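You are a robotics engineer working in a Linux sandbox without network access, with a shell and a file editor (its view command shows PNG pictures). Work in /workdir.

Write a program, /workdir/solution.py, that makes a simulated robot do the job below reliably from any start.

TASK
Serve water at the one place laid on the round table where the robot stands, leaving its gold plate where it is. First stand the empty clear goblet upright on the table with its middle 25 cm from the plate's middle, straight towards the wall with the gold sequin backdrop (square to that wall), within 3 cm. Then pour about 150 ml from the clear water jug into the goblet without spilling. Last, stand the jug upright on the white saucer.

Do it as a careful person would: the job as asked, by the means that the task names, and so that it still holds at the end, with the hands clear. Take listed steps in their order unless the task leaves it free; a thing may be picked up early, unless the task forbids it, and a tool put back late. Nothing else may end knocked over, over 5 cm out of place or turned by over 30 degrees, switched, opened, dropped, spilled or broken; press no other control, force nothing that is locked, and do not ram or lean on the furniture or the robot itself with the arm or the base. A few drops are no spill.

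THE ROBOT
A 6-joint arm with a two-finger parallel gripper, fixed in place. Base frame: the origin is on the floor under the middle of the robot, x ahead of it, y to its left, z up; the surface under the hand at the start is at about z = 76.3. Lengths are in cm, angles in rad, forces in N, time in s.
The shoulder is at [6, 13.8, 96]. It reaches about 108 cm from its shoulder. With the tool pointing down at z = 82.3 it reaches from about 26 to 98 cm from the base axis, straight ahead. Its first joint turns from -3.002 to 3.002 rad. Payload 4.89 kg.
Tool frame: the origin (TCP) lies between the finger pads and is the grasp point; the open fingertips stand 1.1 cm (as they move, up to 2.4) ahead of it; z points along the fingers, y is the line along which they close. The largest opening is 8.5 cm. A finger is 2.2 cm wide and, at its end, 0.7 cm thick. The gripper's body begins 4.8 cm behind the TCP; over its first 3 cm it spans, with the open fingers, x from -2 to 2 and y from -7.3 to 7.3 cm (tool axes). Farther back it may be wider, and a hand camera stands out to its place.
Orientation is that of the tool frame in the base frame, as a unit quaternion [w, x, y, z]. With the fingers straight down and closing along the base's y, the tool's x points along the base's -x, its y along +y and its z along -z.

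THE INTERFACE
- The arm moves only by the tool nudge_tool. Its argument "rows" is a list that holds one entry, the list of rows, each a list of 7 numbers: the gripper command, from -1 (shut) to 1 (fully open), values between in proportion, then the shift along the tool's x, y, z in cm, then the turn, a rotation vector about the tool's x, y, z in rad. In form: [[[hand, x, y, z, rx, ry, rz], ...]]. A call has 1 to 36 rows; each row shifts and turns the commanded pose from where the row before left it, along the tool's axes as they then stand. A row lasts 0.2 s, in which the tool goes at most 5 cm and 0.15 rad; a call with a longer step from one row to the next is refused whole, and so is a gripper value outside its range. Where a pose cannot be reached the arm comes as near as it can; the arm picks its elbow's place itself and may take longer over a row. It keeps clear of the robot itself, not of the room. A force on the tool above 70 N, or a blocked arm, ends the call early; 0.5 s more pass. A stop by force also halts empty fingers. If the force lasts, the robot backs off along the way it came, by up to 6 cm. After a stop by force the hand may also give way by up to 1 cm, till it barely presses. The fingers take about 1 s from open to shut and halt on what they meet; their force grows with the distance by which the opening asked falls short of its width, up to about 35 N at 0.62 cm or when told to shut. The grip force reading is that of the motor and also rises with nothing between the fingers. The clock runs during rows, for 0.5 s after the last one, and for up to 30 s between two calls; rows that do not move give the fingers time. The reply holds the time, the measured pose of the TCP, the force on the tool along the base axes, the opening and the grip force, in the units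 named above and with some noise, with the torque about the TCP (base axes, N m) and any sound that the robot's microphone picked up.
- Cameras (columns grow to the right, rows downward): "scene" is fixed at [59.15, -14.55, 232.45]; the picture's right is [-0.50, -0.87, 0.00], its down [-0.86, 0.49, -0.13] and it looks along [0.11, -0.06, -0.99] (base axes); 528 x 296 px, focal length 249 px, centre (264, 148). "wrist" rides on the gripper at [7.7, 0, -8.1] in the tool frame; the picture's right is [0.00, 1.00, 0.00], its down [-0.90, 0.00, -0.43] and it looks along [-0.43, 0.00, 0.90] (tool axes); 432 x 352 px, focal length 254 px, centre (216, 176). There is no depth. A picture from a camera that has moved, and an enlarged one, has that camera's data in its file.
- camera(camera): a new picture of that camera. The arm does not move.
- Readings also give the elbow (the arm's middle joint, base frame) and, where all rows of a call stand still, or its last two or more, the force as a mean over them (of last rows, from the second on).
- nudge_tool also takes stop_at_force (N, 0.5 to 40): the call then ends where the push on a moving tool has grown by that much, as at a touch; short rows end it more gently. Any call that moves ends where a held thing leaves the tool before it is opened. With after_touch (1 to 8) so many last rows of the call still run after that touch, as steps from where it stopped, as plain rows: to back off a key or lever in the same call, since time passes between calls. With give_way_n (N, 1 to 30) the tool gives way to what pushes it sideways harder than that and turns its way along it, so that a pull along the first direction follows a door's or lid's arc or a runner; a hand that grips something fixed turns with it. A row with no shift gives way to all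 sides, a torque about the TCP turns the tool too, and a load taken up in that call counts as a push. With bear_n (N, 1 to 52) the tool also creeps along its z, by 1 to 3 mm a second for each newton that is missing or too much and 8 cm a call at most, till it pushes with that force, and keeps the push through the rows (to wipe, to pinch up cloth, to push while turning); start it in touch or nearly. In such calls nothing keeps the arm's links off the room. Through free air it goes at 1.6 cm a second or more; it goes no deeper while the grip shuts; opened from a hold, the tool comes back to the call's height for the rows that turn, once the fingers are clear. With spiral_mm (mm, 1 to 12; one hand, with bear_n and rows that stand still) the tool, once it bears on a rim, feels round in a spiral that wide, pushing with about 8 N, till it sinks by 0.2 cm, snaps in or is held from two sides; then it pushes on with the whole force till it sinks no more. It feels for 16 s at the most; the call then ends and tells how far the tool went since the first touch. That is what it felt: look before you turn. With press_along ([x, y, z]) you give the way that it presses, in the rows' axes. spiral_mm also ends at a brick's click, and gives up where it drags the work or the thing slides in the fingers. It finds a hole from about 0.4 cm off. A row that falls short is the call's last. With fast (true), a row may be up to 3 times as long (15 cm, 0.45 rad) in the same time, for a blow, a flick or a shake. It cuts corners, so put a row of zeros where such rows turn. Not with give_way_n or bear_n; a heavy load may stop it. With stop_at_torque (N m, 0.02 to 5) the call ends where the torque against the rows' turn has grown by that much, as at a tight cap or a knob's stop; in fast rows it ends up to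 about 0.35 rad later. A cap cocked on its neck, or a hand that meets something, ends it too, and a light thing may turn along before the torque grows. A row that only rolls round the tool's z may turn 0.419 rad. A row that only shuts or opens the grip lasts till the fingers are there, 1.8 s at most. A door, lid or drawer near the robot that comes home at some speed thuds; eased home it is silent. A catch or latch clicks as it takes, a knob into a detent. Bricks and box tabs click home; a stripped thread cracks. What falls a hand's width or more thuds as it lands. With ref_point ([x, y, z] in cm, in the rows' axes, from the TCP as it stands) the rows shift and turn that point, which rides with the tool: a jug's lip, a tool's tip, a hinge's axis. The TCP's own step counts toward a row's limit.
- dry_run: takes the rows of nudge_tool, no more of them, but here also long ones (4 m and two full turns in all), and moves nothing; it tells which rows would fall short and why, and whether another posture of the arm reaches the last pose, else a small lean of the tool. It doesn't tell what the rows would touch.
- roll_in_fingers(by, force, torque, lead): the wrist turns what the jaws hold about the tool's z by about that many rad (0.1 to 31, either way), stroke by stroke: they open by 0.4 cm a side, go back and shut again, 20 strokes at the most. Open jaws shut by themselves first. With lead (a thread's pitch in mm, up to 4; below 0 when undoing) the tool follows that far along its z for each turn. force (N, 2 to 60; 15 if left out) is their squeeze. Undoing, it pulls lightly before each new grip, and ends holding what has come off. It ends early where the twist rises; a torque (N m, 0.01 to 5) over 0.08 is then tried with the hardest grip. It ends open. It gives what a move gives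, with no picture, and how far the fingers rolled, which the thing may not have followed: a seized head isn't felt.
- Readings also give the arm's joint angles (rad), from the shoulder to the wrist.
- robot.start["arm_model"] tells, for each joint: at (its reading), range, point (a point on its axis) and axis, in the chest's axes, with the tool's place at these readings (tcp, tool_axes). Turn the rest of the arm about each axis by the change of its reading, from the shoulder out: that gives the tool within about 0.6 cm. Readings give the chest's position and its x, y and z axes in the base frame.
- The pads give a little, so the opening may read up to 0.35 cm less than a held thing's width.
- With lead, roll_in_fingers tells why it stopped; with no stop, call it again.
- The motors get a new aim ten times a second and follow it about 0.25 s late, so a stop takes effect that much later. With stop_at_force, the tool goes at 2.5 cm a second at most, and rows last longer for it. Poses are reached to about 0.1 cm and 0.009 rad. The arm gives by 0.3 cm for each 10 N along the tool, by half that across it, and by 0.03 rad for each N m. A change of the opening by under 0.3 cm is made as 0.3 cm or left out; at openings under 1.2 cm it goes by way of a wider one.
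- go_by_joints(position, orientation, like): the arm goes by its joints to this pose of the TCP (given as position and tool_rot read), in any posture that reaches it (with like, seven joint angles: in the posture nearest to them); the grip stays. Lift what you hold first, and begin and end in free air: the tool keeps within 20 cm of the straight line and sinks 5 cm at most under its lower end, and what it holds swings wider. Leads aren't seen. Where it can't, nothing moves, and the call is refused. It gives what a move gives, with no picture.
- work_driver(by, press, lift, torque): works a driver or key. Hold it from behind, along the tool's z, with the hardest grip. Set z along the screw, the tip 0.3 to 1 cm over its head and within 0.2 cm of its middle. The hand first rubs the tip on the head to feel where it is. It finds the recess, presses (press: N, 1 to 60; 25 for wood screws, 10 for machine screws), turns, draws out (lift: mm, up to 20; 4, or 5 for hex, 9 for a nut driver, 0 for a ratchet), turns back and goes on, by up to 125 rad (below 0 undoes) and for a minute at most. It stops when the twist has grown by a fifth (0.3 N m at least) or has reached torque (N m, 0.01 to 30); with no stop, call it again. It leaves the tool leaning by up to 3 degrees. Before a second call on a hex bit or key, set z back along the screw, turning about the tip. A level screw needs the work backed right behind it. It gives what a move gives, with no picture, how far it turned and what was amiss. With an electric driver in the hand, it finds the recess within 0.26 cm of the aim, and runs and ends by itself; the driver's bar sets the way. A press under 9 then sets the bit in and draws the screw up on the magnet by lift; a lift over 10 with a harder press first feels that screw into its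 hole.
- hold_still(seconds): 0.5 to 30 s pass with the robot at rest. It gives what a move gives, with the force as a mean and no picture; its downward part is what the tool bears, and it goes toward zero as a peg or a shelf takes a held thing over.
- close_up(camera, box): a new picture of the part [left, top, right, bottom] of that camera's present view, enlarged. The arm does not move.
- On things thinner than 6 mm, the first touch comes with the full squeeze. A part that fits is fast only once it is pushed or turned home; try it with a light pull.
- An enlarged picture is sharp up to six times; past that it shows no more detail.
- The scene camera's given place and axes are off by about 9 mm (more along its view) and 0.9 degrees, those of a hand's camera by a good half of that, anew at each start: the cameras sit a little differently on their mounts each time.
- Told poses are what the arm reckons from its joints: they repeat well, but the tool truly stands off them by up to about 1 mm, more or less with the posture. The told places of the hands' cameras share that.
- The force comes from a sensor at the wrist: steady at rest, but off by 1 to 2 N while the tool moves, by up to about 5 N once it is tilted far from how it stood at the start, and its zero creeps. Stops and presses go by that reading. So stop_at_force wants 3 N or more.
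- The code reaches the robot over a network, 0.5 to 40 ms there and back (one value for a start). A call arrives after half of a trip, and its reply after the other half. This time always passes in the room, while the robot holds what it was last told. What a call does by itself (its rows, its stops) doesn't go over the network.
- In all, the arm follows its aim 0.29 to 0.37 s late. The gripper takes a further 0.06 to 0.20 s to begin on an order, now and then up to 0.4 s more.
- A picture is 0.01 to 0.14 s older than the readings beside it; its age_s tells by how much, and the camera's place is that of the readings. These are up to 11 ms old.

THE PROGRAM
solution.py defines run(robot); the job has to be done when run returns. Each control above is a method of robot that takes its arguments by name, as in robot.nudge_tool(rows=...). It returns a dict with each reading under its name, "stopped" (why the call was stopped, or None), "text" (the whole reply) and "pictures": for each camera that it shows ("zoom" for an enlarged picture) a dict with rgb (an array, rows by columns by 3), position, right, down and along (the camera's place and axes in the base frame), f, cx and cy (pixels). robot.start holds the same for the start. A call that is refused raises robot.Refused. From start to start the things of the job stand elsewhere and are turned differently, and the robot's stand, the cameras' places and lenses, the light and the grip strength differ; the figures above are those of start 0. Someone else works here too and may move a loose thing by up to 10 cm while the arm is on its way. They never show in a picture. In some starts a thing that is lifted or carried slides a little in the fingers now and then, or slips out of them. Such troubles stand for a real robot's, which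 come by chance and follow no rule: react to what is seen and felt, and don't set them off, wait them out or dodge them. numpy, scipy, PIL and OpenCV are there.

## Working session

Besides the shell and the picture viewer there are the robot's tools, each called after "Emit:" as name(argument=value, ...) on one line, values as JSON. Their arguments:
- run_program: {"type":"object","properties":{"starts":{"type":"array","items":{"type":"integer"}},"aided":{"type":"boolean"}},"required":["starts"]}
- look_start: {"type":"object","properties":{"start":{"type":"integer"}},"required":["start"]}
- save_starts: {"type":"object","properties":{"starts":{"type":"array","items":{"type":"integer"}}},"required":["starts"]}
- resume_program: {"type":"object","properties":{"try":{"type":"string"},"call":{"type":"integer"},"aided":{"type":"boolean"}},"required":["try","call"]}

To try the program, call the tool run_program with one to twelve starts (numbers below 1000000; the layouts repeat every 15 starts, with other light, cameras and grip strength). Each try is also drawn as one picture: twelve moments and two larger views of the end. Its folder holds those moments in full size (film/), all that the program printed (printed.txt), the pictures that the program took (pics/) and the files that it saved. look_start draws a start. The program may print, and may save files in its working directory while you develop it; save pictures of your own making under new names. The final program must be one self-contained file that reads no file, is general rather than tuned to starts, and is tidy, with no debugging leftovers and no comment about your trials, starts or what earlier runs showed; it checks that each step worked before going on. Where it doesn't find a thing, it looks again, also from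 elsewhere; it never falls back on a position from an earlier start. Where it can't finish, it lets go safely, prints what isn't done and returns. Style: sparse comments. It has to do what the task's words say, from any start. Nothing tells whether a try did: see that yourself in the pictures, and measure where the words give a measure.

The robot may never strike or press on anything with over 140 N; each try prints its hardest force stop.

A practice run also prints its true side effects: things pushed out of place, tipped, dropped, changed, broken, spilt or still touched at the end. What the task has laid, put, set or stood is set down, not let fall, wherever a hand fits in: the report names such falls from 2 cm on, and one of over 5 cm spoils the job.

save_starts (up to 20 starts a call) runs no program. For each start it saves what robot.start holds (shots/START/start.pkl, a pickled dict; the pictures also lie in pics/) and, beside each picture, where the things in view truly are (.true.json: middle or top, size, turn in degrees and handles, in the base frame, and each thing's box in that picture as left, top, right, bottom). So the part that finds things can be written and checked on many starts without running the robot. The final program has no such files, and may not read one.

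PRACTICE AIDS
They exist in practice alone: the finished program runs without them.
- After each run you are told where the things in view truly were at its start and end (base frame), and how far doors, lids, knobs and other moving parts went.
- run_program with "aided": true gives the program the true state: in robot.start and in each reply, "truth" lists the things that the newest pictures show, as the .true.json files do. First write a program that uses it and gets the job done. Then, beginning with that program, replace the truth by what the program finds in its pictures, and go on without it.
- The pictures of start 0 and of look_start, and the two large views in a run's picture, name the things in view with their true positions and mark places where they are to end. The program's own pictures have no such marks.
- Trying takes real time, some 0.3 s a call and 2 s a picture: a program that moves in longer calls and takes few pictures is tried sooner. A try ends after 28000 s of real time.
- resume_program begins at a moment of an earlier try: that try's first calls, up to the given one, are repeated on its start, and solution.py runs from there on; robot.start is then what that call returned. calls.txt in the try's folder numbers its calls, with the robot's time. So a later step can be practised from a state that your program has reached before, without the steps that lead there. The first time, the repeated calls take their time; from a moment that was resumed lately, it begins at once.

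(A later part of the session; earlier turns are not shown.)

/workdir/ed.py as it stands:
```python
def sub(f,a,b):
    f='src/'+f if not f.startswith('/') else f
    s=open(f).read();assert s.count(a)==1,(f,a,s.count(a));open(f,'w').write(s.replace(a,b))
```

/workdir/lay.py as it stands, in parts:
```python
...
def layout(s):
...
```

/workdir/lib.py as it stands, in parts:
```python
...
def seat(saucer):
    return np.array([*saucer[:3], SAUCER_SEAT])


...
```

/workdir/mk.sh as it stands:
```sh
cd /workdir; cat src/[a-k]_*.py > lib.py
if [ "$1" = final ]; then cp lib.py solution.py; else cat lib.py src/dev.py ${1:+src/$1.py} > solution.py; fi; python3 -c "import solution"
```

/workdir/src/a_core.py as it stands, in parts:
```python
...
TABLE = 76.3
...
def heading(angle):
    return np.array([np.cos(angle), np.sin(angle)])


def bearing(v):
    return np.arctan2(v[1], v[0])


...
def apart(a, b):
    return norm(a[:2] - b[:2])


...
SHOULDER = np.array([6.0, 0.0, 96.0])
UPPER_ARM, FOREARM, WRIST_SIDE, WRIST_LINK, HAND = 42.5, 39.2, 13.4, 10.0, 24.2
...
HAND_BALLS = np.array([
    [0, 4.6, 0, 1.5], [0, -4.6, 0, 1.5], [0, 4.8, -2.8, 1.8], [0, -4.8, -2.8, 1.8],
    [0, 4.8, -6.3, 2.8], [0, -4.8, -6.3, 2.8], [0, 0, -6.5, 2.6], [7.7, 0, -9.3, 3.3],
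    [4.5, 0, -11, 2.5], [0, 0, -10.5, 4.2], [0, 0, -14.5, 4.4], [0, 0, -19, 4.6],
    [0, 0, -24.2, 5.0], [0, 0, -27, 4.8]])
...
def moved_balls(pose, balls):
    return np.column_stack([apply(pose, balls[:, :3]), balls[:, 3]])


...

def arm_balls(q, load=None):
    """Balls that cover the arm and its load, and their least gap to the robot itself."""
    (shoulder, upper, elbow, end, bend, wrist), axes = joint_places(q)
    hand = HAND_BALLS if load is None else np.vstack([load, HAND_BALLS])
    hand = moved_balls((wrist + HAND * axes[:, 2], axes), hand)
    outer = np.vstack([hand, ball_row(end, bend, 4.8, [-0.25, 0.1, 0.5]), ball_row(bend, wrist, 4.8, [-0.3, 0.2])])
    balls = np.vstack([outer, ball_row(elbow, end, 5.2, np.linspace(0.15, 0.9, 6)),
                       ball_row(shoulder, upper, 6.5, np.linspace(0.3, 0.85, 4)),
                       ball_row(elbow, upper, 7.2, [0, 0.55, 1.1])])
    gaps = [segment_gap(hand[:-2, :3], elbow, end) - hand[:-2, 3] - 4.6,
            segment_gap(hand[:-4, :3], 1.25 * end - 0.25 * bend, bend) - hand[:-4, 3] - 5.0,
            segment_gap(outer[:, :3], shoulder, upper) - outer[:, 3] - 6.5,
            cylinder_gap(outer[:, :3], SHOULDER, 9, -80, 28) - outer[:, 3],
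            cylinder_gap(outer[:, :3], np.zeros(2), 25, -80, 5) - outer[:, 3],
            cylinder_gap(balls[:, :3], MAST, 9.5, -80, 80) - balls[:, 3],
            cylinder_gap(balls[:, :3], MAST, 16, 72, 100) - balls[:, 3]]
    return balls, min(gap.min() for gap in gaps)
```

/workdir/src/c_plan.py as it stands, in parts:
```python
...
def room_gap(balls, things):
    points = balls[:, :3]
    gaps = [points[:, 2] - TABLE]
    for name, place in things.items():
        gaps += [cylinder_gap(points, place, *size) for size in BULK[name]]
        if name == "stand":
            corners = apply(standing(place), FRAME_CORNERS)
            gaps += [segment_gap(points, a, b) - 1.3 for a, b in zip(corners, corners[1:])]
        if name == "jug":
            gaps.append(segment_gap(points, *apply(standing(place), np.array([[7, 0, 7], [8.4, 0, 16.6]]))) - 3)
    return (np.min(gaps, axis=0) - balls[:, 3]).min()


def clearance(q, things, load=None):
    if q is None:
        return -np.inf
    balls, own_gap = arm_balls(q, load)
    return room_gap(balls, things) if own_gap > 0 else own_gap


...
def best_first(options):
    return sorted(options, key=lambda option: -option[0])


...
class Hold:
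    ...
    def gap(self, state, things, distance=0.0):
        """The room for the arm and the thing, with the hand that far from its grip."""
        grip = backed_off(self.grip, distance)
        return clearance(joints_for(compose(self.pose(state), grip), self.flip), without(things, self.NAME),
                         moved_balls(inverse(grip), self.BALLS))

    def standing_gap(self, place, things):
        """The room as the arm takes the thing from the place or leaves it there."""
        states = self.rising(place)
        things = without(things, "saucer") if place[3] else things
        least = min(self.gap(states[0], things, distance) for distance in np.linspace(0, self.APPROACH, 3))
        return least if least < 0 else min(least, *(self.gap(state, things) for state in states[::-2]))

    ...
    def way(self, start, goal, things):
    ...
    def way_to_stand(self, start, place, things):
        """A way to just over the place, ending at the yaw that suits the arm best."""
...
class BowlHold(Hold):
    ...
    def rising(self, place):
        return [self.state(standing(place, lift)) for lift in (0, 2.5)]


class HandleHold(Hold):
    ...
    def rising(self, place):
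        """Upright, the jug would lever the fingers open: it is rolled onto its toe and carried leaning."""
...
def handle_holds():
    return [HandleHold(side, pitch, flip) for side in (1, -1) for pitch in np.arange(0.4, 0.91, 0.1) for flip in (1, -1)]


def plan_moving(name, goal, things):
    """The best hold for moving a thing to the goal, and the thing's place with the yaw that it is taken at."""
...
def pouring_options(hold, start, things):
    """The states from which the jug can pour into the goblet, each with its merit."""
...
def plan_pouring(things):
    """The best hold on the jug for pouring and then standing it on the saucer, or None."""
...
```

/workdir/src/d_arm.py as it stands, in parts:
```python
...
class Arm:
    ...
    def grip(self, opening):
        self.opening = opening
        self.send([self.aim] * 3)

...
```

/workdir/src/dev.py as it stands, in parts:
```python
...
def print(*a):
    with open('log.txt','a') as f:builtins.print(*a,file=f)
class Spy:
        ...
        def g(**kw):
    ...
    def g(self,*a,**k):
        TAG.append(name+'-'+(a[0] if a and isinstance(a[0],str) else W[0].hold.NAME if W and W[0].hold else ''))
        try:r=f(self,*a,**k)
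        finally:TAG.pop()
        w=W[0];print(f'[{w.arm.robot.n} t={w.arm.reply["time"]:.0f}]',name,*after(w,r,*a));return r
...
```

```bash
cd /workdir && cat src/e_view.py src/f_outline.py src/g_fit.py
```

```text
# ---------------------------------------------------------------- pictures

class View:
    """A picture. Its camera's mount (shift and turn against the told pose) is shared with other views."""

    def __init__(self, picture, camera, mounts):
        self.camera, self.mounts = camera, mounts
        self.told = (np.array(picture["position"], float),
                     np.column_stack([picture[axis] for axis in ("right", "down", "along")]))
        self.focal, self.centre = picture["f"], np.array([picture["cx"], picture["cy"]]) - 0.5
        rgb = cv2.GaussianBlur(np.float32(picture["rgb"]), (0, 0), 0.6)
        self.size = np.array(rgb.shape[1::-1])
        self.light = np.log(rgb.mean(axis=2) + 25)
        warmth = (rgb[..., 0] - rgb[..., 2]) / (rgb[..., 0] + rgb[..., 2] + 30)
        pale = (np.abs(warmth) < 0.11) & (self.light >= np.median(self.light))
        self.warmth = warmth - (np.median(warmth[pale]) if pale.any() else 0)
        self.gold = np.clip((self.warmth - 0.04) / 0.1, 0, 1)

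    def pose(self):
        mount = self.mounts[self.camera]
        return compose(self.told, (mount[:3], rotation(mount[3:])))

    def project(self, points):
        local = apply(inverse(self.pose()), points)
        return self.centre + self.focal * local[..., :2] / np.maximum(local[..., 2:], 0.1)

    def rays(self, pixels):
        flat = (pixels - self.centre) / self.focal
        return np.concatenate([flat, np.ones_like(flat[..., :1])], axis=-1) @ self.pose()[1].T

    def scale(self, point):
        """Pixels to the cm at that point."""
        return self.focal / norm(point - self.told[0])

    def shows(self, points):
        pixels = self.project(points)
        return np.all((pixels > 2) & (pixels < self.size - 3), axis=-1)

    def sample(self, layer, points):
        return pick(layer, self.project(points))


def pick(layer, pixels):
    """The layer's values at a grid of pixels; NaN outside it."""
    return cv2.remap(layer, np.float32(pixels), None, cv2.INTER_LINEAR, borderValue=np.nan)


def level_grid(centre, reach, step, height):
    offsets = step * np.arange(-round(reach / step), round(reach / step) + 1)
    x, y = np.meshgrid(centre[0] + offsets, centre[1] + offsets)
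    return np.dstack([x, y, np.full_like(x, TABLE + height)])


def stand_pattern():
    """Points on and beside the gold stand, weighted so that a perfect match sums to 1."""
    def grid(xs, ys):
        return np.array([[x, y, 0.5] for x in xs for y in ys])

    base = grid(np.linspace(-14.3, 14.3, 7), np.linspace(-9.8, 9.8, 6))
    around = np.vstack([grid([-17, 17], np.linspace(-10, 10, 6)), grid(np.linspace(-14, 14, 8), [-12.5, 12.5])])
    bars = np.vstack([np.linspace(FRAME_CORNERS[i], FRAME_CORNERS[j], 14)[2:] for i, j in ((2, 1), (3, 4))])
    beside = np.vstack([bars + offset for offset in ([3, 3, 0], [-3, -3, 0], [3, -3, 0], [-3, 3, 0])])
    parts = (base, 0.6), (around, -0.6), (bars, 0.4), (beside, -0.4)
    return np.vstack([p for p, _ in parts]), np.concatenate([np.full(len(p), w / len(p)) for p, w in parts])


def match_stand(views, centre, reach, step, yaws):
    """The best match and place of the stand that carries the chandelier."""
    places = level_grid(centre, reach, step, 0)
    gold = np.max([np.nan_to_num(view.sample(view.gold, places)) for view in views], axis=0)
    places = places[(cv2.GaussianBlur(gold, (0, 0), 7 / step) > 0.25) & (norm(places[..., :2]) > 70)][:4000]
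    points, weights = stand_pattern()
    best = 0.0, None
    for yaw in yaws if len(places) else ():
        spots = places[:, None] + points @ rz(yaw).T
        match = np.mean([np.nan_to_num(view.sample(view.gold, spots)) @ weights for view in views], axis=0)
        if match.max() > best[0]:
            best = match.max(), np.array([*places[match.argmax(), :2], yaw, 0])
    return best


def longest_edge(view, rise):
    """The rays along the longest straight crest of a vertical gradient."""
    crest = (rise > 0.15) & (rise >= np.roll(rise, 1, axis=0)) & (rise > np.roll(rise, -1, axis=0))
    rays = view.rays(np.argwhere(crest)[:, ::-1])
    if len(rays) < 10:
        return rays
    normals = np.cross(*np.random.default_rng(0).choice(rays, (2, 3000)))
    near = np.abs(normals @ rays.T) * view.focal < 1.2 * norm(normals)[:, None]
    return rays[near[near.sum(axis=1).argmax()]]


def match_backdrop(view):
    """The bearing square to the wall whose gold band the view shows, from the band's two edges, or None."""
    rise = np.gradient(cv2.GaussianBlur(view.gold, (0, 0), 1.0), axis=0)
    top, bottom = longest_edge(view, rise), longest_edge(view, -rise)
    if min(len(top), len(bottom)) < 60 or top[:, 2].mean() < 0:
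        return None
    along = np.cross(*(np.linalg.svd(edge, full_matrices=False)[2][-1] for edge in (top, bottom)))
    if norm(along) < 0.1 or abs(along[2]) > 0.06 * norm(along):
        return None
    square = np.cross(along, UP)
    return bearing(square * (square @ top.mean(axis=0)))


# ---------------------------------------------------------------- outlines

def jug_rim():
    rim = ring(4.9, 20.9, 96)
    from_spout = np.arctan2(rim[:, 1], -rim[:, 0])
    rim[:, :2] *= 1 + 0.265 * np.exp(-(from_spout[:, None] / 0.35) ** 2)
    return rim


Outline = namedtuple("Outline", "curve kind contrast slack")
OUTLINES = {
    "plate": [Outline(ring(16.6, 1.6), "gold", 0.1, 0.08)],
    "saucer": [Outline(ring(7.47, 1.9), "edge", 0.05, 0.08), Outline(ring(3.27, 0.6, 30), "line", 0.02, 0.25)],
    "goblet": [Outline(ring(3.63, 14.75, 48), "line", 0.1, 0.08), Outline(ring(3.25, 0.15, 42), "line", 0.07, 0.1)],
    "jug": [Outline(jug_rim(), "line", 0.25, 0.06)]}


def across(curve):
    """Unit normals of a closed plane curve, pointing outwards."""
    along = np.roll(curve, -1, axis=0) - np.roll(curve, 1, axis=0)
    normals = along[:, ::-1] * [1, -1] / (norm(along)[:, None] + 1e-9)
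    return normals * np.sign(np.sum(normals * (curve - curve.mean(axis=0))))


def layer_for(view, kind, scale):
    """The picture, reduced to what marks an outline of that kind."""
    if kind == "line":
        size = 2 * int(max(3, 0.4 * scale)) + 1
        return cv2.morphologyEx(view.light, cv2.MORPH_BLACKHAT, np.ones((size, size)))
    return 0.2 * view.gold if kind == "gold" else view.light + 5 * np.minimum(view.warmth, 0.03)


def contours(view, outline, grid, step):
    """The clear contours on a level grid, as vectors at twice their normal's angle."""
    scale = view.scale(grid.mean(axis=(0, 1)))
    layer = cv2.GaussianBlur(layer_for(view, outline.kind, scale), (0, 0), max(0.5 * step * scale, 0.3))
    dy, dx = np.nan_to_num(np.gradient(view.sample(layer, grid)))
    tensor = cv2.GaussianBlur(np.dstack([dx * dx - dy * dy, 2 * dx * dy, dx * dx + dy * dy]), (0, 0), 1.0)
    return tensor[..., :2] / (tensor[..., 2:] + (0.15 * outline.contrast) ** 2)


def votes(view, name, centre, reach, step):
    """How well the thing's outlines match the view, for each place of a grid."""
    matches = []
    for outline in OUTLINES[name]:
        circle = ring(np.median(norm(outline.curve[:, :2])), 0, 360)[:, :2]
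        cells = np.rint(circle / step).astype(int)
        pad = cells.max()
        grid = level_grid(centre, step * (round(reach / step) + pad), step, centre[3] + outline.curve[0, 2])
        field = contours(view, outline, grid, step)
        kernel = np.zeros((2 * pad + 1, 2 * pad + 1, 2))
        np.add.at(kernel, (cells[:, 1] + pad, cells[:, 0] + pad), heading(2 * bearing(circle.T)).T / len(circle))
        matches.append(sum(cv2.filter2D(field[..., i], -1, kernel[..., i]) for i in (0, 1))[pad:-pad, pad:-pad])
    return np.average(matches, axis=0, weights=[len(outline.curve) for outline in OUTLINES[name]])


class Sighting:
    """Where a view shows the outlines of a thing that is within reach (cm) of a pose."""

    def __init__(self, view, name, pose, reach):
        self.view = view
        self.count = len(outline_points(name))
        parts = [self.follow(outline, apply(pose, outline.curve), reach) for outline in OUTLINES[name]]
        self.points, self.pixels, self.normals, self.slack = map(np.concatenate, zip(*parts))

    def follow(self, outline, points, reach):
        scale = self.view.scale(points.mean(axis=0))
        pixels = self.view.project(points)
        normals = across(pixels)
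        width, limit = max(1.0, 0.1 * scale), max(reach * scale, 2.5)
        offsets = np.arange(-limit - 3 * width, limit + 3 * width, width / 4)
        spots = pixels[:, None] + offsets[:, None] * normals[:, None]
        along = width * (normals[:, ::-1] * [1, -1])[:, None]
        layer = layer_for(self.view, outline.kind, scale)
        profile = np.mean([pick(layer, spots + t * along) for t in (-1.5, 0, 1.5)], axis=0)
        order = 2 if outline.kind == "line" else 1
        strength = np.nan_to_num(-4 ** order * gaussian_filter1d(profile, 4, order=order))
        strength *= np.clip(1 - 0.4 * (offsets / limit) ** 2, 0, 1)
        best = offsets[strength.argmax(axis=1)]
        clear = (strength.max(axis=1) > 0.15 * outline.contrast) & (np.abs(best) < limit)
        slack = np.full(len(points), max(0.5, outline.slack * scale))
        return [part[clear] for part in (outline.curve, pixels + best[:, None] * normals, normals, slack)]

    def misfit(self, pose, most=2):
        """How far each point is seen from where the pose puts it, levelling off for strays."""
        off = np.sum((self.view.project(apply(pose, self.points)) - self.pixels) * self.normals, axis=1) / self.slack
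        return off / np.hypot(1, off / most)

    def support(self, pose):
        """The share of the outlines that is seen where the pose puts it."""
        return np.sum(np.abs(self.misfit(pose)) < 1) / self.count


def fit_outlines(views, name, pose_of, start, doubt, guess=None):
    """Adjusts the values from which pose_of makes a thing's pose, until its outlines fit the views."""
    def misfit(x):
        return np.concatenate([sighting.misfit(pose_of(start + x * doubt)) for sighting in sightings] + [x])

    change = np.zeros(len(start)) if guess is None else (guess - start) / doubt
    for reach in (0.8, 0.5, 0.5):
        sightings = [Sighting(view, name, pose_of(start + change * doubt), reach) for view in views]
        change = least_squares(misfit, change, ftol=1e-4).x
    return start + change * doubt, sightings


def outline_points(name):
    return np.vstack([outline.curve for outline in OUTLINES[name]])


def line_darkness(view, name, poses):
    """For each pose of a glass thing, how dark a line the view shows along its outlines."""
    spots = np.array([apply(pose, outline_points(name)) for pose in poses])
    scale = view.scale(spots[0, 0])
    layer = cv2.GaussianBlur(np.minimum(layer_for(view, "line", scale), 0.6), (0, 0), 0.2 * scale)
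    return np.nan_to_num(view.sample(layer, spots)).mean(axis=1)


def freedom(name):
    """The scales on which a thing's x, y and yaw are fitted; round things have no yaw."""
    return np.array([1, 1, 0.2 * (name == "jug")])


def sight(view, name, place):
    """Fits a standing thing to one view. Returns its place, the support and the sighting."""
    def pose_of(values):  # the last value takes up an error in the camera's distance
        return over(values, place[3]) + values[3] * ray, rz(values[2])

    if name == "jug":
        shifts = level_grid(place, 0.3, 0.3, 0)[..., :2].reshape(-1, 2)
        places = np.array([[*shift, yaw, place[3]] for shift in shifts for yaw in np.arange(-np.pi, np.pi, 0.07)])
        place = places[line_darkness(view, name, map(standing, places)).argmax()]
    ray = over(place, place[3] + OUTLINES[name][0].curve[0, 2]) - view.pose()[0]
    values, (sighting,) = fit_outlines([view], name, pose_of, [*place[:3], 0], [*freedom(name), 0.5 / norm(ray)])
    return np.array([*values[:3], place[3]]), sighting.support(pose_of(values)), sighting


def peaks(match, count, spacing):
    match = match.copy()
    for _ in range(count):
        column, row = cv2.minMaxLoc(match)[3]
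        yield row, column
        cv2.circle(match, (column, row), spacing, -9, -1)
```

```bash
cd /workdir && cat src/dev.py src/x3.py src/x1.py src/x4.py data.py t.py ed.py mont.py; ls runs | tail -30; nproc
```

```text
import pickle
np.set_printoptions(precision=2,suppress=True,linewidth=200)
import builtins
def print(*a):
    with open('log.txt','a') as f:builtins.print(*a,file=f)
class Spy:
    """Passes calls on, saves pictures, and keeps the truth for logs only."""
    def __init__(s,robot):
        s.r=robot;s.start=robot.start;s.Refused=robot.Refused;s.n=0;s.T={};s.see(robot.start)
    def see(s,d):
        for t in d.get('truth') or []:
            n={'water jug':'jug'}.get(t['name'],t['name'])
            if n in('jug','goblet','saucer') and 'centre' in t or 'plate' in n:
                old=s.T.get(n);s.T[n]=t
                held=W and W[0].hold and W[0].hold.NAME
                if old and 'centre' in t and n!=held and norm(np.subtract(old['centre'],t['centre'])[:2])>1: print('!!MOVED',n,old['centre'],old['yaw'],t['centre'],t['yaw'],t['tilt'],'call',s.n)
    def __getattr__(s,name):
        f=getattr(s.r,name)
        def g(**kw):
            d=f(**kw);s.n+=1;s.see(d)
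            if name in('camera','close_up'):
                P=list(d['pictures'].values())[0];w=W[0]
                pickle.dump(dict(P,tool=w.arm.pose,truth=dict(s.T),mounts=w.eyes.mounts,things=w.things,grip=w.hold and w.hold.grip,width=w.arm.width),open(f'v{s.n:03d}_{kw["camera"]}_{TAG[-1]}.pkl','wb'))
            if d.get('stopped'):print('   stop@',s.n,d['stopped'][:200],d['wrist_force'],d['gripper_width'])
            x={k:v for k,v in d.items() if k not in SKIP and k!='taken' and 'times' not in k and 'stopped' not in k}
            if x:print('   extra@',s.n,x)
            return d
        return g
SKIP=('time','position','tool_rot','wrist_force','ft_torque','gripper_width','gripper_force','stopped','text','pictures','joint angles','elbow','chest position','chest axes','truth','arm_model','mean force',"joints allow a turn about the tool's z of")
W=[];TAG=['']
def tplace(n):
    t=W[0].arm.robot.T.get(n)
    if not t or 'centre' not in t:return None
    y=np.radians(t['yaw']);return np.array([*(t['centre'][:2]-2.2*(n=='jug')*heading(y)),y*(n=='jug')])
def perr(n):
    t=tplace(n);p=W[0].things.get(n)
    if t is None or p is None:return p
    return np.array([*(p[:2]-t[:2]),np.degrees(wrap(p[2]-t[2]))*(n=='jug')])
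def logged(cls,name,after):
    f=getattr(cls,name)
    def g(self,*a,**k):
        TAG.append(name+'-'+(a[0] if a and isinstance(a[0],str) else W[0].hold.NAME if W and W[0].hold else ''))
        try:r=f(self,*a,**k)
        finally:TAG.pop()
        w=W[0];print(f'[{w.arm.robot.n} t={w.arm.reply["time"]:.0f}]',name,*after(w,r,*a));return r
    setattr(cls,name,g)
_init=Waiter.__init__
def init(self,robot):
    _init(self,Spy(robot));W.append(self)
Waiter.__init__=init
def load_report(w,r,*a):
    h=w.hold;p=h.held(w.arm.pose);s=h.state(p);s0=h.state(compose(w.arm.pose,inverse(h.planned)));t=w.arm.robot.T.get(h.NAME)
    out=[h.NAME,'w',w.arm.width,'F',w.arm.reply.get('mean force'),'vs planned',(s-s0)[:3],np.degrees(wrap((s-s0)[3:])).round(1),'tilt',np.degrees(s[4]).round(1),'roll',np.degrees(p[1][2,1]).round(1)]
    if t and 'centre' in t:out+=['ERR',apply(p,np.array([2.2,0,10.5] if h.NAME=='jug' else [0,0,7.4]))-t['centre'],'tilt',round(np.degrees(np.arccos(p[1][2,2]))),t['tilt'],'yaw',round(np.degrees(wrap(s[3]-np.radians(t['yaw']))))]
    return out
logged(Waiter,'survey',lambda w,r:[np.degrees(w.wall).round(1),*[perr(n) for n in OUTLINES]])
logged(Waiter,'inspect',lambda w,r,n:[n,r,'err',perr(n)])
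logged(Waiter,'in_place',lambda w,r,n:[n,r,perr(n)])
logged(Waiter,'take',lambda w,r,h,p:[h.NAME,getattr(h,'side',''),getattr(h,'pitch',''),h.flip,w.arm.width])
logged(Waiter,'watch_load',load_report)
logged(Waiter,'follow',lambda w,r,*a:[w.arm.width,w.arm.reply['gripper_force'],w.arm.reply['wrist_force']])
logged(Arm,'swing',lambda w,r,q:[q,w.arm.joints-q,w.arm.pose[0]-tool_pose(q)[0]])
logged(Waiter,'let_go',lambda w,r:[])
_hp=Eyes.held_pose
def hp(*a):
    r=_hp(*a)
    if r is None:print('   load not seen')
    return r
Eyes.held_pose=hp
def pour(w):
    s=w.load_state();w.carry([s]+[pouring_state(w.things['goblet'],s[3],t) for t in(.8,1.05)]);w.carry([w.load_state(),pouring_state(w.things['goblet'],s[3],.8)])
Waiter.pour=pour
def run(robot):
    import traceback
    try:Waiter(robot).serve()
    except Exception:print(traceback.format_exc()[-400:]);builtins.print('FAILED')
def viewpoints(arm, camera, target, distance, things,pitches=(.5,.8,1.1)):
    found=[]
    for az in bearing(target-SHOULDER)+np.arange(-2.8,3.3,.4):
        for pitch in pitches:
            axes=pointing(az,pitch)
            pose=target-axes@apply(camera,distance*np.array([0,-.17,.985])),axes
            found+=[q for q in (joints_for(pose,f) for f in(1,-1)) if clearance(q,things)>4]
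    return sorted(found,key=lambda q:norm((q-arm.joints)/JOINT_STEP))
def outlook(az,pitch,radial,height):
    return joints_for((over(SHOULDER[:2]+radial*heading(az),height),pointing(az,pitch)),-1)
def run(robot):
    a=Arm(robot);M={'scene':np.zeros(6),'wrist':np.zeros(6)}
    cam=compose(inverse(a.pose),View(robot.start['pictures']['wrist'],'wrist',M).told)
    v=View(robot.start['pictures']['scene'],'scene',M);m,st=match_stand([v],[0,0],150,1.5,np.arange(0,np.pi,.06))
    d=robot.camera(camera='scene');j=truth(d,'water jug');y=np.radians(j['yaw'])
    th=dict(stand=st,saucer=np.array(truth(d,'saucer','top')['top'][:2]),goblet=np.array(truth(d,'goblet')['centre'][:2]),jug=np.array([*(j['centre'][:2]-2.2*heading(y)),y]))
    b=bearing(st[:2]-SHOULDER[:2])
    for k,az in enumerate((.65,0)):
        q=outlook(b+az,.65,43,42);print(q,clearance(q,th));a.travel(q,th);dpic(a,'survey')
    a.travel(outlook(b+.5,-.35,48,55),th);dpic(a,'wall')
    dzoom(a,'scene',over((th['goblet']+th['jug'][:2]+th['saucer'])/3,5),40)
    th2,wall=true_things(a);th['plate']=th2['plate']
    for name,h,dist in(('plate',2,48),('saucer',2,30),('jug',19,28),('goblet',9,28)):
        X=over(th[name],h)
        if name!='plate': dzoom(a,'s'+name,X,18)
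        V=viewpoints(a,cam,X,dist,th);print(name,len(V))
        if not V: continue
        a.travel(V[0],th);dpic(a,name);show(a,name)
        if name=='plate':
            R=a.pose[1]
            q=next(q for q in V if tool_pose(q)[1][:,1]@R[:,1]<-.3);a.travel(q,th);dpic(a,name);show(a,name)
    print('CREEP',[a.rest(2.5)[2] for _ in range(20)])
CASES=[(9.9,11,.33,.6,.4),(9.9,11,.33,.6,-.5),(9.9,11,.33,.8,.4),(9.9,11,.33,.8,-.3),(9.9,11,.33,1.0,.4),(10.25,13,.08,.6,-1.2),(10.25,13,.08,.6,-2),(10.25,13,.08,.3,-2),(10.25,13,.08,.3,-2.8),(10.25,13,.08,.6,-2.8),(10.25,13,.08,0,-2.5)]
def run(robot):
    w=Waiter(robot);a=w.arm;w.find_stand();th=w.things
    def T(pic=False):
        if pic:w.eyes.picture()
        else:w.eyes.picture('scene')
        return a.robot.T['jug']
    T();first=True
    for u,z,slope,pitch,d in CASES:
        p=np.append(tplace('jug'),0);opts=[]
        for side in(1,-1):
            for flip in(1,-1):
                h=HandleHold(side,pitch,flip);ax=ry(slope)@pointing(side*np.pi/2,pitch);h.grip=h.planned=(np.array([u,0,z])-d*ax[:,2],ax)
                opts.append((min(h.standing_gap(p,th),3)+.1*(not first and (side,flip)==last),h))
        g,h=best_first(opts)[0];last=h.side,h.flip;first=False
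        if g<0.5:print('skip',pitch,d);continue
        th['jug']=p;P=compose(standing(p),h.grip);a.opening=2.6
        try:a.travel(joints_for(backed_off(P,10),h.flip),th)
        except Trouble as e:print(e);continue
        hit=a.line(P,.4,stop_at_force=4);short=norm(a.aim[0]-P[0])
        a.grip(0);f0=a.rest();TAG.append(f'{pitch}_{d}')
        def rep(tag):
            f=a.rest();t=T(True);e=h.held(a.pose)
            print(f'   {tag} w {a.width} g {a.reply["gripper_force"]} tilt {t["tilt"]} yaw {np.degrees(wrap(np.radians(t["yaw"])-p[2]))*h.side:.0f} handle',rz(-p[2])@(t['handles'][0]-apply(e,np.array([10.25,0,13.3])))*[1,h.side,1],'F',f-f0);return np.radians(t['tilt'])
        print('CASE',z,pitch,d,last,'short %.1f'%short);rep('shut ')
        P=a.aim;a.shift(4.5*UP,.6);s=rep('lift ');L=a.aim
        a.line((L[0],rotation(s*rz(p[2])[:,1])@L[1]),.6)
        q=a.aim;a.send([(q[0]+k*UP,q[1]) for k in(1.5,3,1.5,0)*3]);rep('shake')
        a.line(L,.6);a.line(P,.5);a.grip(2.6);a.line(backed_off(P,10),1);T()
from lib import *
from lay import layout
import pickle,time,glob
from mont import montage
np.set_printoptions(precision=2,suppress=True,linewidth=200)
def views(run,M=None):
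    M=M or {'scene':np.zeros(6),'wrist':np.zeros(6)};out={}
    for f in sorted(glob.glob(run+'/v*.pkl')):
        P=pickle.load(open(f,'rb'));v=View(P,'wrist' if P['rgb'].shape[0]>320 else 'scene',M);v.P=P;out[f.split('/')[-1][1:-4]]=v
    return out
S13=(1,2,3,7,9,12,13,16,17)
from data import *
for s in range(15):
    th,wall=layout(s);goal=th['plate']+[*25*heading(wall),0,0]
    t=time.time();h,p=plan_moving('goblet',goal,th);w=h.way_to_stand(h.state(standing(p,3)),goal,th)
    print(s,f'{time.time()-t:.1f}s goblet',h.flip,h.grip[1][2,2].round(2),(p[2]-bearing(p[:2]-SHOULDER[:2])).round(2),h.standing_gap(p,th).round(1),*w)
    th['goblet']=goal
    t=time.time();h=plan_pouring(th);t=time.time()-t
    st=h.state(standing(th['jug'],5));m,g=best_first(pouring_options(h,st,th))[0]
    print(f'   {t:.1f}s',h.side,h.pitch,h.flip,'turn %.2f entry %.1f room %.1f'%(g[3]-st[3],h.standing_gap(th['jug'],th),m+.4*abs(g[3]-st[3])),len(h.way(st,g,th)),*h.way_to_stand(g,seat(th['saucer']),th))
def sub(f,a,b):
    f='src/'+f if not f.startswith('/') else f
    s=open(f).read();assert s.count(a)==1,(f,a,s.count(a));open(f,'w').write(s.replace(a,b))
import sys,glob,pickle,cv2,numpy as np,os
def load(f):
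    return pickle.load(open(f,'rb'))['rgb'][:,:,::-1].copy() if f.endswith('pkl') else cv2.imread(f)
def montage(ims,n,out,scale=1,labels=None):
    h=max(i.shape[0] for i in ims);w=max(i.shape[1] for i in ims)
    M=np.zeros((h*((len(ims)+n-1)//n),w*n,3),np.uint8)
    for k,i in enumerate(ims):
        i=np.ascontiguousarray(i)
        if labels: cv2.putText(i,labels[k],(3,13),0,.45,(0,0,255),1)
        M[k//n*h:k//n*h+i.shape[0],k%n*w:k%n*w+i.shape[1]]=i
    if scale!=1: M=cv2.resize(M,None,fx=scale,fy=scale,interpolation=cv2.INTER_CUBIC if scale>1 else cv2.INTER_AREA)
    cv2.imwrite(out,M)
if __name__=='__main__':
    fs=sys.argv[3:]
    montage([load(f) for f in fs],int(sys.argv[1]),'pics/m.png',float(sys.argv[2]),[f.replace('runs/','').replace('pics/','')[:-4] for f in fs])
013_start17
013_start2
013_start3
013_start7
013_start9
014_start11
015_start0
015_start1
015_start10
015_start11
015_start2
015_start3
015_start4
015_start5
015_start6
015_start7
015_start8
015_start9
016_start2
016_start3
016_start6
017_start10
017_start4
018_start10
018_start3
018_start4
018_start5
018_start6
018_start7
018_start9
2
```

View /workdir/start0/pics/000_scene.png

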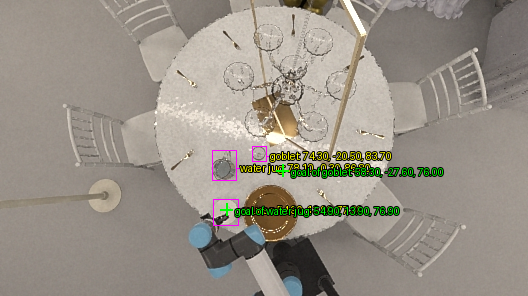

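```bash
cd /workdir && python3 - <<'E'
from ed import sub
sub('c_plan.py','''    gaps = [points[:, 2] - TABLE]
    for name''','''    gaps = [np.full(len(balls), np.inf)]
    for name''')
sub('c_plan.py','''def clearance(q, things, load=None):
    if q is None:
        return -np.inf
    balls, own_gap = arm_balls(q, load)
    return room_gap(balls, things) if own_gap > 0 else own_gap''','''def clearance(q, things, load=np.zeros((0, 4))):
    if q is None:
        return -np.inf
    balls, own_gap = arm_balls(q, load)
    table_gap = np.min(balls[len(load):, 2] - balls[len(load):, 3]) - TABLE
    return min(room_gap(balls, things), table_gap) if own_gap > 0 else own_gap''')
sub('a_core.py','def arm_balls(q, load=None):','def arm_balls(q, load):')
sub('a_core.py','''    hand = HAND_BALLS if load is None else np.vstack([load, HAND_BALLS])
    hand = moved_balls((wrist + HAND * axes[:, 2], axes), hand)
''','''    hand = moved_balls((wrist + HAND * axes[:, 2], axes), np.vstack([load, HAND_BALLS]))
''')
E
cat > t.py <<'E'
from data import *
import sys
for s in map(int,sys.argv[1:]) if sys.argv[1:] else range(15):
    th,wall=layout(s);goal=th['plate']+[*25*heading(wall),0,0]
    t=time.time();h,p=plan_moving('goblet',goal,th);w=h.way_to_stand(h.rising(p)[-1],goal,th)
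    print(s,f'{time.time()-t:.1f}s goblet',h.flip,h.grip[1][2,2].round(2),(p[2]-bearing(p[:2]-SHOULDER[:2])).round(2),h.standing_gap(p,th).round(1),len(w),'dist',apart(p,goal).round(0))
    th['goblet']=goal
    t=time.time();h=plan_pouring(th);t=time.time()-t
    if h is None: print('   NONE',t);continue
    st=h.rising(th['jug'])[-1];m,g=best_first(pouring_options(h,st,th))[0];w=h.way(st,g,th);w2=h.way_to_stand(g,seat(th['saucer']),th)
    print(f'   {t:.1f}s',h.side,round(h.pitch,1),h.flip,'turn %.2f entry %.1f room %.1f'%(g[3]-st[3],h.standing_gap(th['jug'],th),m+.4*abs(g[3]-st[3])),w and len(w),w2 and (len(w2),round(w2[-1][3]-g[3],2)))
E
sh mk.sh x3; python3 t.py; cat runs/018_start4/log.txt | head -20;  cat runs/018_start7/log.txt | head -20; cat runs/018_start6/log.txt | head -20
```

```text
0 0.2s goblet -1 -0.25 -0.0 5.5 2 dist 17.0
   0.5s 1 0.6 1 turn -1.14 entry 0.7 room 3.0 4 (3, np.float64(0.65))
1 0.2s goblet -1 -0.25 -0.0 5.6 2 dist 20.0
   0.4s -1 0.9 1 turn -0.04 entry 6.5 room 3.0 2 (2, np.float64(-0.0))
2 0.1s goblet -1 -0.25 0.2 4.0 2 dist 21.0
   0.4s 1 0.6 1 turn -1.04 entry 5.2 room 3.0 2 (2, np.float64(-0.13))
3 0.1s goblet -1 -0.25 -0.0 5.6 2 dist 20.0
   0.6s 1 0.9 1 turn -0.64 entry 3.7 room 3.0 3 (3, np.float64(-0.0))
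4 0.1s goblet -1 -0.25 -0.0 5.6 2 dist 21.0
   0.4s -1 0.6 1 turn 0.26 entry 7.9 room 3.0 2 (2, np.float64(-0.0))
5 0.2s goblet -1 -0.25 -0.0 5.6 2 dist 21.0
   0.5s -1 0.9 1 turn -0.24 entry 4.5 room 0.9 2 (2, np.float64(-0.0))
6 0.2s goblet -1 -0.25 -0.0 5.6 2 dist 21.0
   0.4s -1 0.6 1 turn 0.16 entry 7.9 room 3.0 2 (2, np.float64(-0.0))
7 0.1s goblet -1 -0.25 -0.0 3.8 2 dist 21.0
   0.2s -1 0.8 1 turn 0.36 entry 3.2 room 1.1 2 (2, np.float64(-0.0))
8 0.2s goblet -1 -0.25 -0.0 5.6 2 dist 19.0
   0.5s 1 0.6 1 turn -1.04 entry 0.8 room 3.0 4 (3, np.float64(0.79))
9 0.1s goblet -1 -0.25 -0.0 5.6 2 dist 12.0
   0.4s 1 0.6 1 turn -1.34 entry 0.8 room 3.0 4 (3, np.float64(0.92))
10 0.2s goblet -1 -0.25 -0.0 5.6 2 dist 9.0
   0.4s 1 0.6 1 turn -1.54 entry 0.8 room 3.0 3 (3, np.float64(1.18))
11 0.1s goblet -1 -0.25 -0.0 5.6 2 dist 21.0
   NONE 0.21885061264038086
12 0.2s goblet -1 -0.25 -0.0 5.6 2 dist 20.0
   0.7s 1 0.6 1 turn -2.04 entry 6.1 room 3.0 4 (3, np.float64(1.31))
13 0.2s goblet -1 -0.25 -0.0 5.6 2 dist 20.0
   0.4s 1 0.6 1 turn -1.74 entry 0.8 room 3.0 3 (3, np.float64(1.31))
14 0.2s goblet -1 -0.25 -0.0 5.6 2 dist 13.0
   0.4s 1 0.6 1 turn -1.44 entry 0.8 room 3.0 4 (3, np.float64(1.05))
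[2 t=6] swing [-1.01 -0.17  1.61 -0.12 -0.27 -0.48] [-0.  0. -0.  0. -0.  0.] [-0.01 -0.05  0.05]
[12 t=19] survey -89.3 [ 27.7  -50.89   0.     0.  ] [ 55.99 -39.86   0.     0.  ] [ 0.39 -0.05  0.  ] [ 0.2   0.1  -0.12]
[16 t=25] inspect plate [ 27.49 -50.96   0.     0.  ] err [ 27.49 -50.96   0.     0.  ]
[20 t=30] inspect goblet [ 48.03 -77.15   0.     0.  ] err [ 0.03 -0.15  0.  ]
[24 t=33] in_place goblet True [ 0.03 -0.15  0.  ]
[27 t=37] in_place goblet True [ 0.03 -0.15  0.  ]
[30 t=44] follow 7.84 20.8 [0.2, 0.8, -0.6]
[33 t=45] watch_load goblet w 7.84 F [0.07, 0.78, -0.36] vs planned [-0.13 -0.01 -0.13] [-0.4 -0.1] tilt 0.1 roll -0.2 ERR [ 0.06 -0.14  0.1 ] tilt 0 0 yaw 118
[33 t=45] take goblet   -1 7.84
[34 t=49] follow 7.58 20.5 [0.7, 0.3, 1.2]
[37 t=50] watch_load goblet w 7.58 F [0.49, 0.42, 1.54] vs planned [ 1.91  0.36 -0.36] [-0.3  3.2] tilt 3.6 roll 6.8 ERR [0.74 0.62 2.39] tilt 8 0 yaw 110
[38 t=54] follow 7.55 20.1 [-2.2, 0.0, 21.9]
   stop@ 40 stopped in row 3: the force on the tool changed by as much as was asked; the commanded pose now lies on the row's line, as far along as the tool got [-0.2, 0.8, 0.4] 7.55
!!MOVED goblet [26.7, -76.4, 83.8] -166.0 [26.1, -75.4, 83.7] 175.0 0 call 42
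[42 t=61] let_go
[46 t=64] inspect goblet [ 26.16 -75.62   0.     0.  ] err [ 0.06 -0.22  0.  ]
[50 t=68] inspect saucer [ 55.83 -39.99   0.     0.  ] err [ 0.03 -0.09  0.  ]
[54 t=73] inspect jug [ 73.81 -56.44   0.05   0.  ] err [-0.09 -0.03  0.06]
ine 1136, in serve
    self.take(plan_pouring(self.things), self.things["jug"])
[2 t=7] swing [-1.4  -0.12  1.63 -0.04 -0.26 -0.87] [-0.    0.   -0.   -0.01  0.   -0.01] [-0.04 -0.05  0.  ]
[12 t=20] survey -89.6 [ 22.49 -50.91   0.     0.  ] [ 72.2  -46.05   0.     0.  ] [ 0.05 -0.1   0.  ] [-0.14 -0.01 -0.83]
[16 t=26] inspect plate [ 22.41 -50.85   0.     0.  ] err [ 22.41 -50.85   0.     0.  ]
[20 t=31] inspect goblet [ 42.91 -77.05   0.     0.  ] err [-0.09 -0.05  0.  ]
[24 t=35] in_place goblet True [-0.09 -0.05  0.  ]
[27 t=38] in_place goblet True [-0.09 -0.05  0.  ]
[30 t=46] follow 7.85 23.6 [0.2, -1.3, 0.9]
[33 t=47] watch_load goblet w 7.85 F [0.07, -1.28, 0.94] vs planned [ 0.4  -1.84  0.26] [-0.1  6.5] tilt 6.4 roll -1.0 ERR [ 0.11 -0.9   0.21] tilt 6 0 yaw 115
[33 t=47] take goblet   -1 7.85
[34 t=51] follow 7.85 24.1 [0.4, -0.8, 0.4]
[37 t=52] watch_load goblet w 7.85 F [0.44, -0.84, 0.33] vs planned [ 0.86 -1.66 -0.02] [0.8 6.4] tilt -0.1 roll 2.9 ERR [ 0.32 -0.79 -0.02] tilt 3 7 yaw 116
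[38 t=54] follow 7.85 23.3 [-0.1, -0.8, 0.9]
   stop@ 40 stopped in row 10: the force on the tool changed by as much as was asked; the commanded pose now lies on the row's line, as far along as the tool got [-0.6, -0.7, 2.9] 7.85
[42 t=62] let_go
[46 t=65] inspect goblet [ 21.77 -74.34   0.     0.  ] err [-0.13 -0.04  0.  ]
[50 t=71] inspect saucer [ 72.05 -46.08   0.     0.  ] err [-0.05 -0.08  0.  ]
[54 t=75] inspect jug [ 49.16 -51.81  -0.44   0.  ] err [-0.33 -0.   -1.11]
ine 1136, in serve
    self.take(plan_pouring(self.things), self.things["jug"])
    ~~~~~~~~~^^^^^^^^^^^^^^^^^^^^^^^^^^^^^^^^^^^^^^^^^^^^^^^
[2 t=6] swing [-1.36 -0.2   1.68 -0.07 -0.25 -0.82] [-0.   -0.    0.    0.01  0.    0.01] [-0.   -0.02  0.01]
[12 t=19] survey -89.9 [ 22.54 -45.89   0.     0.  ] [ 0.13 -0.23  0.  ] [ 0.   -0.28  0.  ] [-0.03 -0.38 -1.38]
[16 t=26] inspect plate [ 22.41 -45.79   0.     0.  ] err [ 22.41 -45.79   0.     0.  ]
[20 t=30] inspect goblet [ 42.99 -72.07   0.     0.  ] err [-0.01 -0.07  0.  ]
[24 t=34] in_place goblet True [-0.01 -0.07  0.  ]
[27 t=38] in_place goblet True [-0.01 -0.07  0.  ]
[30 t=45] follow 7.87 24.8 [-1.3, -1.0, -1.2]
[33 t=46] watch_load goblet w 7.87 F [-1.47, -0.62, -1.3] vs planned [ 0.15 -0.35  0.12] [-0.  0.] tilt -0.1 roll -0.3 ERR [ 0.02 -0.07  0.36] tilt 0 0 yaw 120
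[33 t=46] take goblet   -1 7.87
[34 t=50] follow 7.87 24.3 [-1.5, -0.6, -1.2]
[37 t=51] watch_load goblet w 7.87 F [-1.2, -0.65, -1.19] vs planned [ 0.21 -0.35  0.21] [-0.9  0.1] tilt -0.0 roll -0.2 ERR [ 0.02 -0.01  0.41] tilt 0 0 yaw 120
[38 t=54] follow 7.87 24.1 [-1.5, -0.9, -0.5]
   stop@ 40 stopped in row 12: the force on the tool changed by as much as was asked; the commanded pose now lies on the row's line, as far along as the tool got [-1.3, -0.9, 0.8] 7.87
[42 t=62] let_go
[46 t=65] inspect goblet [ 22.08 -70.78   0.     0.  ] err [-0.02 -0.08  0.  ]
[50 t=70] inspect saucer [ 50.5  -31.46   0.     0.  ] err [0.1  0.04 0.  ]
[54 t=74] inspect jug [ 67.27 -47.85   0.11   0.  ] err [-0.05  0.01 -0.47]
ine 1136, in serve
    self.take(plan_pouring(self.things), self.things["jug"])
    ~~~~~~~~~^^^^^^^^^^^^^^^^^^^^^^^^^^^^^^^^^^^^^^^^^^^^^^^
```

```bash
cd /workdir && cat > t2.py <<'E'
from data import *
import sys
for s in map(int,sys.argv[1:]):
    th,wall=layout(s);goal=th['plate']+[*25*heading(wall),0,0];th['goblet']=goal
    print(s,th)
    for h in handle_holds():
        st=h.rising(th['jug']);o=pouring_options(h,st[-1],th)
        if h.standing_gap(th['jug'],th)>-3: print('  ',h.side,round(h.pitch,1),h.flip,'entry',np.array([h.gap(st[0],th,d) for d in (0,4,8)]),np.array([h.gap(x,th) for x in st[1:]]),'pour',len(o),o and round(best_first(o)[0][0],1))
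E
python3 t2.py 11 7 5 0; cat lay.py
```

```text
11 {'plate': array([ 17.5, -50.8,   0. ,   0. ]), 'saucer': array([ 44.7, -45.9,   0. ,   0. ]), 'goblet': array([ 17.5, -75.8,   0. ,   0. ]), 'jug': array([ 60.08, -57.5 ,   1.61,   0.  ]), 'stand': array([  33.7 , -103.2 ,    8.52,    0.  ])}
   -1 0.4 1 entry [4.9  5.83 5.83] [ 6.03  6.4   6.93  7.47  8.05 11.09] pour 0 []
   -1 0.5 1 entry [5.83 5.83 5.83] [ 6.03  6.4   6.93  7.47  8.05 10.57] pour 0 []
   -1 0.6 1 entry [5.83 5.83 5.83] [6.03 6.4  6.93 7.47 8.05 8.9 ] pour 0 []
   -1 0.7 1 entry [5.83 5.83 5.83] [6.03 6.4  6.93 7.47 8.05 7.6 ] pour 0 []
   -1 0.8 1 entry [5.83 5.83 5.83] [6.03 6.4  6.93 7.47 8.05 6.75] pour 0 []
   -1 0.9 1 entry [5.83 5.83 5.83] [6.03 6.4  6.93 7.47 8.05 6.38] pour 0 []
7 {'plate': array([ 22.5, -50.8,   0. ,   0. ]), 'saucer': array([ 72.1, -46. ,   0. ,   0. ]), 'goblet': array([ 22.5, -75.8,   0. ,   0. ]), 'jug': array([ 49.49, -51.81,  -0.42,   0.  ]), 'stand': array([  38.7 , -103.2 ,    8.52,    0.  ])}
   -1 0.4 1 entry [-1.3  -0.35 -0.42] [-1.2  -1.16 -1.31 -1.35 -1.24 -1.01] pour 7 2.7
   -1 0.5 1 entry [-2.17  4.35  4.35] [-2.06 -1.87 -1.57 -1.13 -0.56  5.49] pour 6 2.7
   -1 0.6 1 entry [-2.15  4.35  4.35] [-1.73 -1.23 -0.62  3.23  2.73  5.49] pour 6 2.7
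   -1 0.7 1 entry [-0.99  4.35  4.35] [-0.42  3.9   3.66  3.23  2.73  5.49] pour 6 2.0
   -1 0.8 1 entry [4.35 4.35 4.35] [4.13 3.9  3.66 3.23 2.73 5.49] pour 12 1.0
   -1 0.9 1 entry [4.35 4.35 4.35] [4.13 3.9  3.66 3.23 2.73 5.49] pour 9 -0.8
5 {'plate': array([ 22.5, -45.8,   0. ,   0. ]), 'saucer': array([ 50.5, -34.1,   0. ,   0. ]), 'goblet': array([ 22.5, -70.8,   0. ,   0. ]), 'jug': array([ 69.23, -51.53,   1.82,   0.  ]), 'stand': array([ 38.7 , -98.2 ,   8.52,   0.  ])}
   -1 0.4 1 entry [4.64 6.72 9.02] [ 7.57 10.42 12.21 11.17 10.44 10.18] pour 0 []
   -1 0.5 1 entry [7.   8.96 9.69] [10.12 12.29 13.23 12.96 12.5   8.42] pour 0 []
   -1 0.6 1 entry [ 7.9   9.33 10.34] [10.17 12.27 13.23 13.91 12.45  7.08] pour 1 1.9
   -1 0.7 1 entry [ 7.89  9.65 10.97] [10.16 12.26 13.23 13.91 11.37  6.27] pour 2 1.4
   -1 0.8 1 entry [ 7.87  9.97 11.37] [10.14 12.24 13.23 13.91 10.76  5.65] pour 3 0.7
   -1 0.9 1 entry [ 7.86 10.28 11.37] [10.13 12.23 13.23 13.91  9.97  4.53] pour 10 0.8
0 {'plate': array([40.8, -9.4,  0. ,  0. ]), 'saucer': array([54.9, 13.9,  0. ,  0. ]), 'goblet': array([ 58.48, -27.08,   0.  ,   0.  ]), 'jug': array([76.54,  1.26, -0.79,  0.  ]), 'stand': array([ 89.71, -42.05,   3.02,   0.  ])}
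   1 0.4 1 entry [-2.19  0.62  1.75] [-1.24 -0.09  1.38  3.05  4.83  9.17] pour 15 2.5
   1 0.5 1 entry [0.86 1.88 1.79] [ 1.76  2.58  3.73  5.16  6.76 10.71] pour 14 2.5
   1 0.6 1 entry [1.34 0.94 0.7 ] [ 4.42  5.09  6.01  7.24  8.38 10.71] pour 16 2.5
   1 0.7 1 entry [ 0.65 -0.1  -0.44] [ 4.07  7.43  8.17  8.96  8.67 10.71] pour 17 2.5
   1 0.8 1 entry [ 0.14 -0.93 -1.67] [ 3.77  6.66  7.71  9.59  8.67 10.71] pour 15 2.5
   1 0.9 1 entry [-0.11 -1.49 -2.6 ] [ 3.67  5.09  6.68  9.59  8.67 10.71] pour 14 2.4
import json,numpy as np
PL={0:(40.8,-9.4),1:(42.4,-9),2:(22.5,-45.8),3:(28.4,-47.6),4:(27.5,-50.8),5:(22.5,-45.8),6:(22.5,-45.8),7:(22.5,-50.8),8:(43.5,-8.7),9:(37.4,-46),10:(34.5,-43),11:(17.5,-50.8),12:(44.8,-12.9),13:(44.8,-12.9),14:(36,-43)}
def layout(s):
    seen={}
    for c in('scene','wrist'):
        for t in json.load(open(f'/workdir/shots/{s}/pics/000_{c}.true.json'))['things']: seen[t['name']+('T' if 'top' in t else '')]=t
    T=seen['front round tableT'];wall=np.radians(T['yaw']+90);r=wall+np.pi/2
    M=np.array([[np.cos(r),-np.sin(r)],[np.sin(r),np.cos(r)]])
    j=seen['water jug'];y=np.radians(j['yaw'])
    th=dict(plate=np.array(PL[s%15]),saucer=np.array(seen['saucerT']['top'][:2]),goblet=np.array(seen['goblet']['centre'][:2]),
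      jug=np.array([j['centre'][0]-2.2*np.cos(y),j['centre'][1]-2.2*np.sin(y),y]),stand=np.array([*(T['top'][:2]+M@[-1.3,1.8]),r+np.radians(128)]))
    th={k:np.append(v,[0,0])[:4] for k,v in th.items()}
    return th,wall
```

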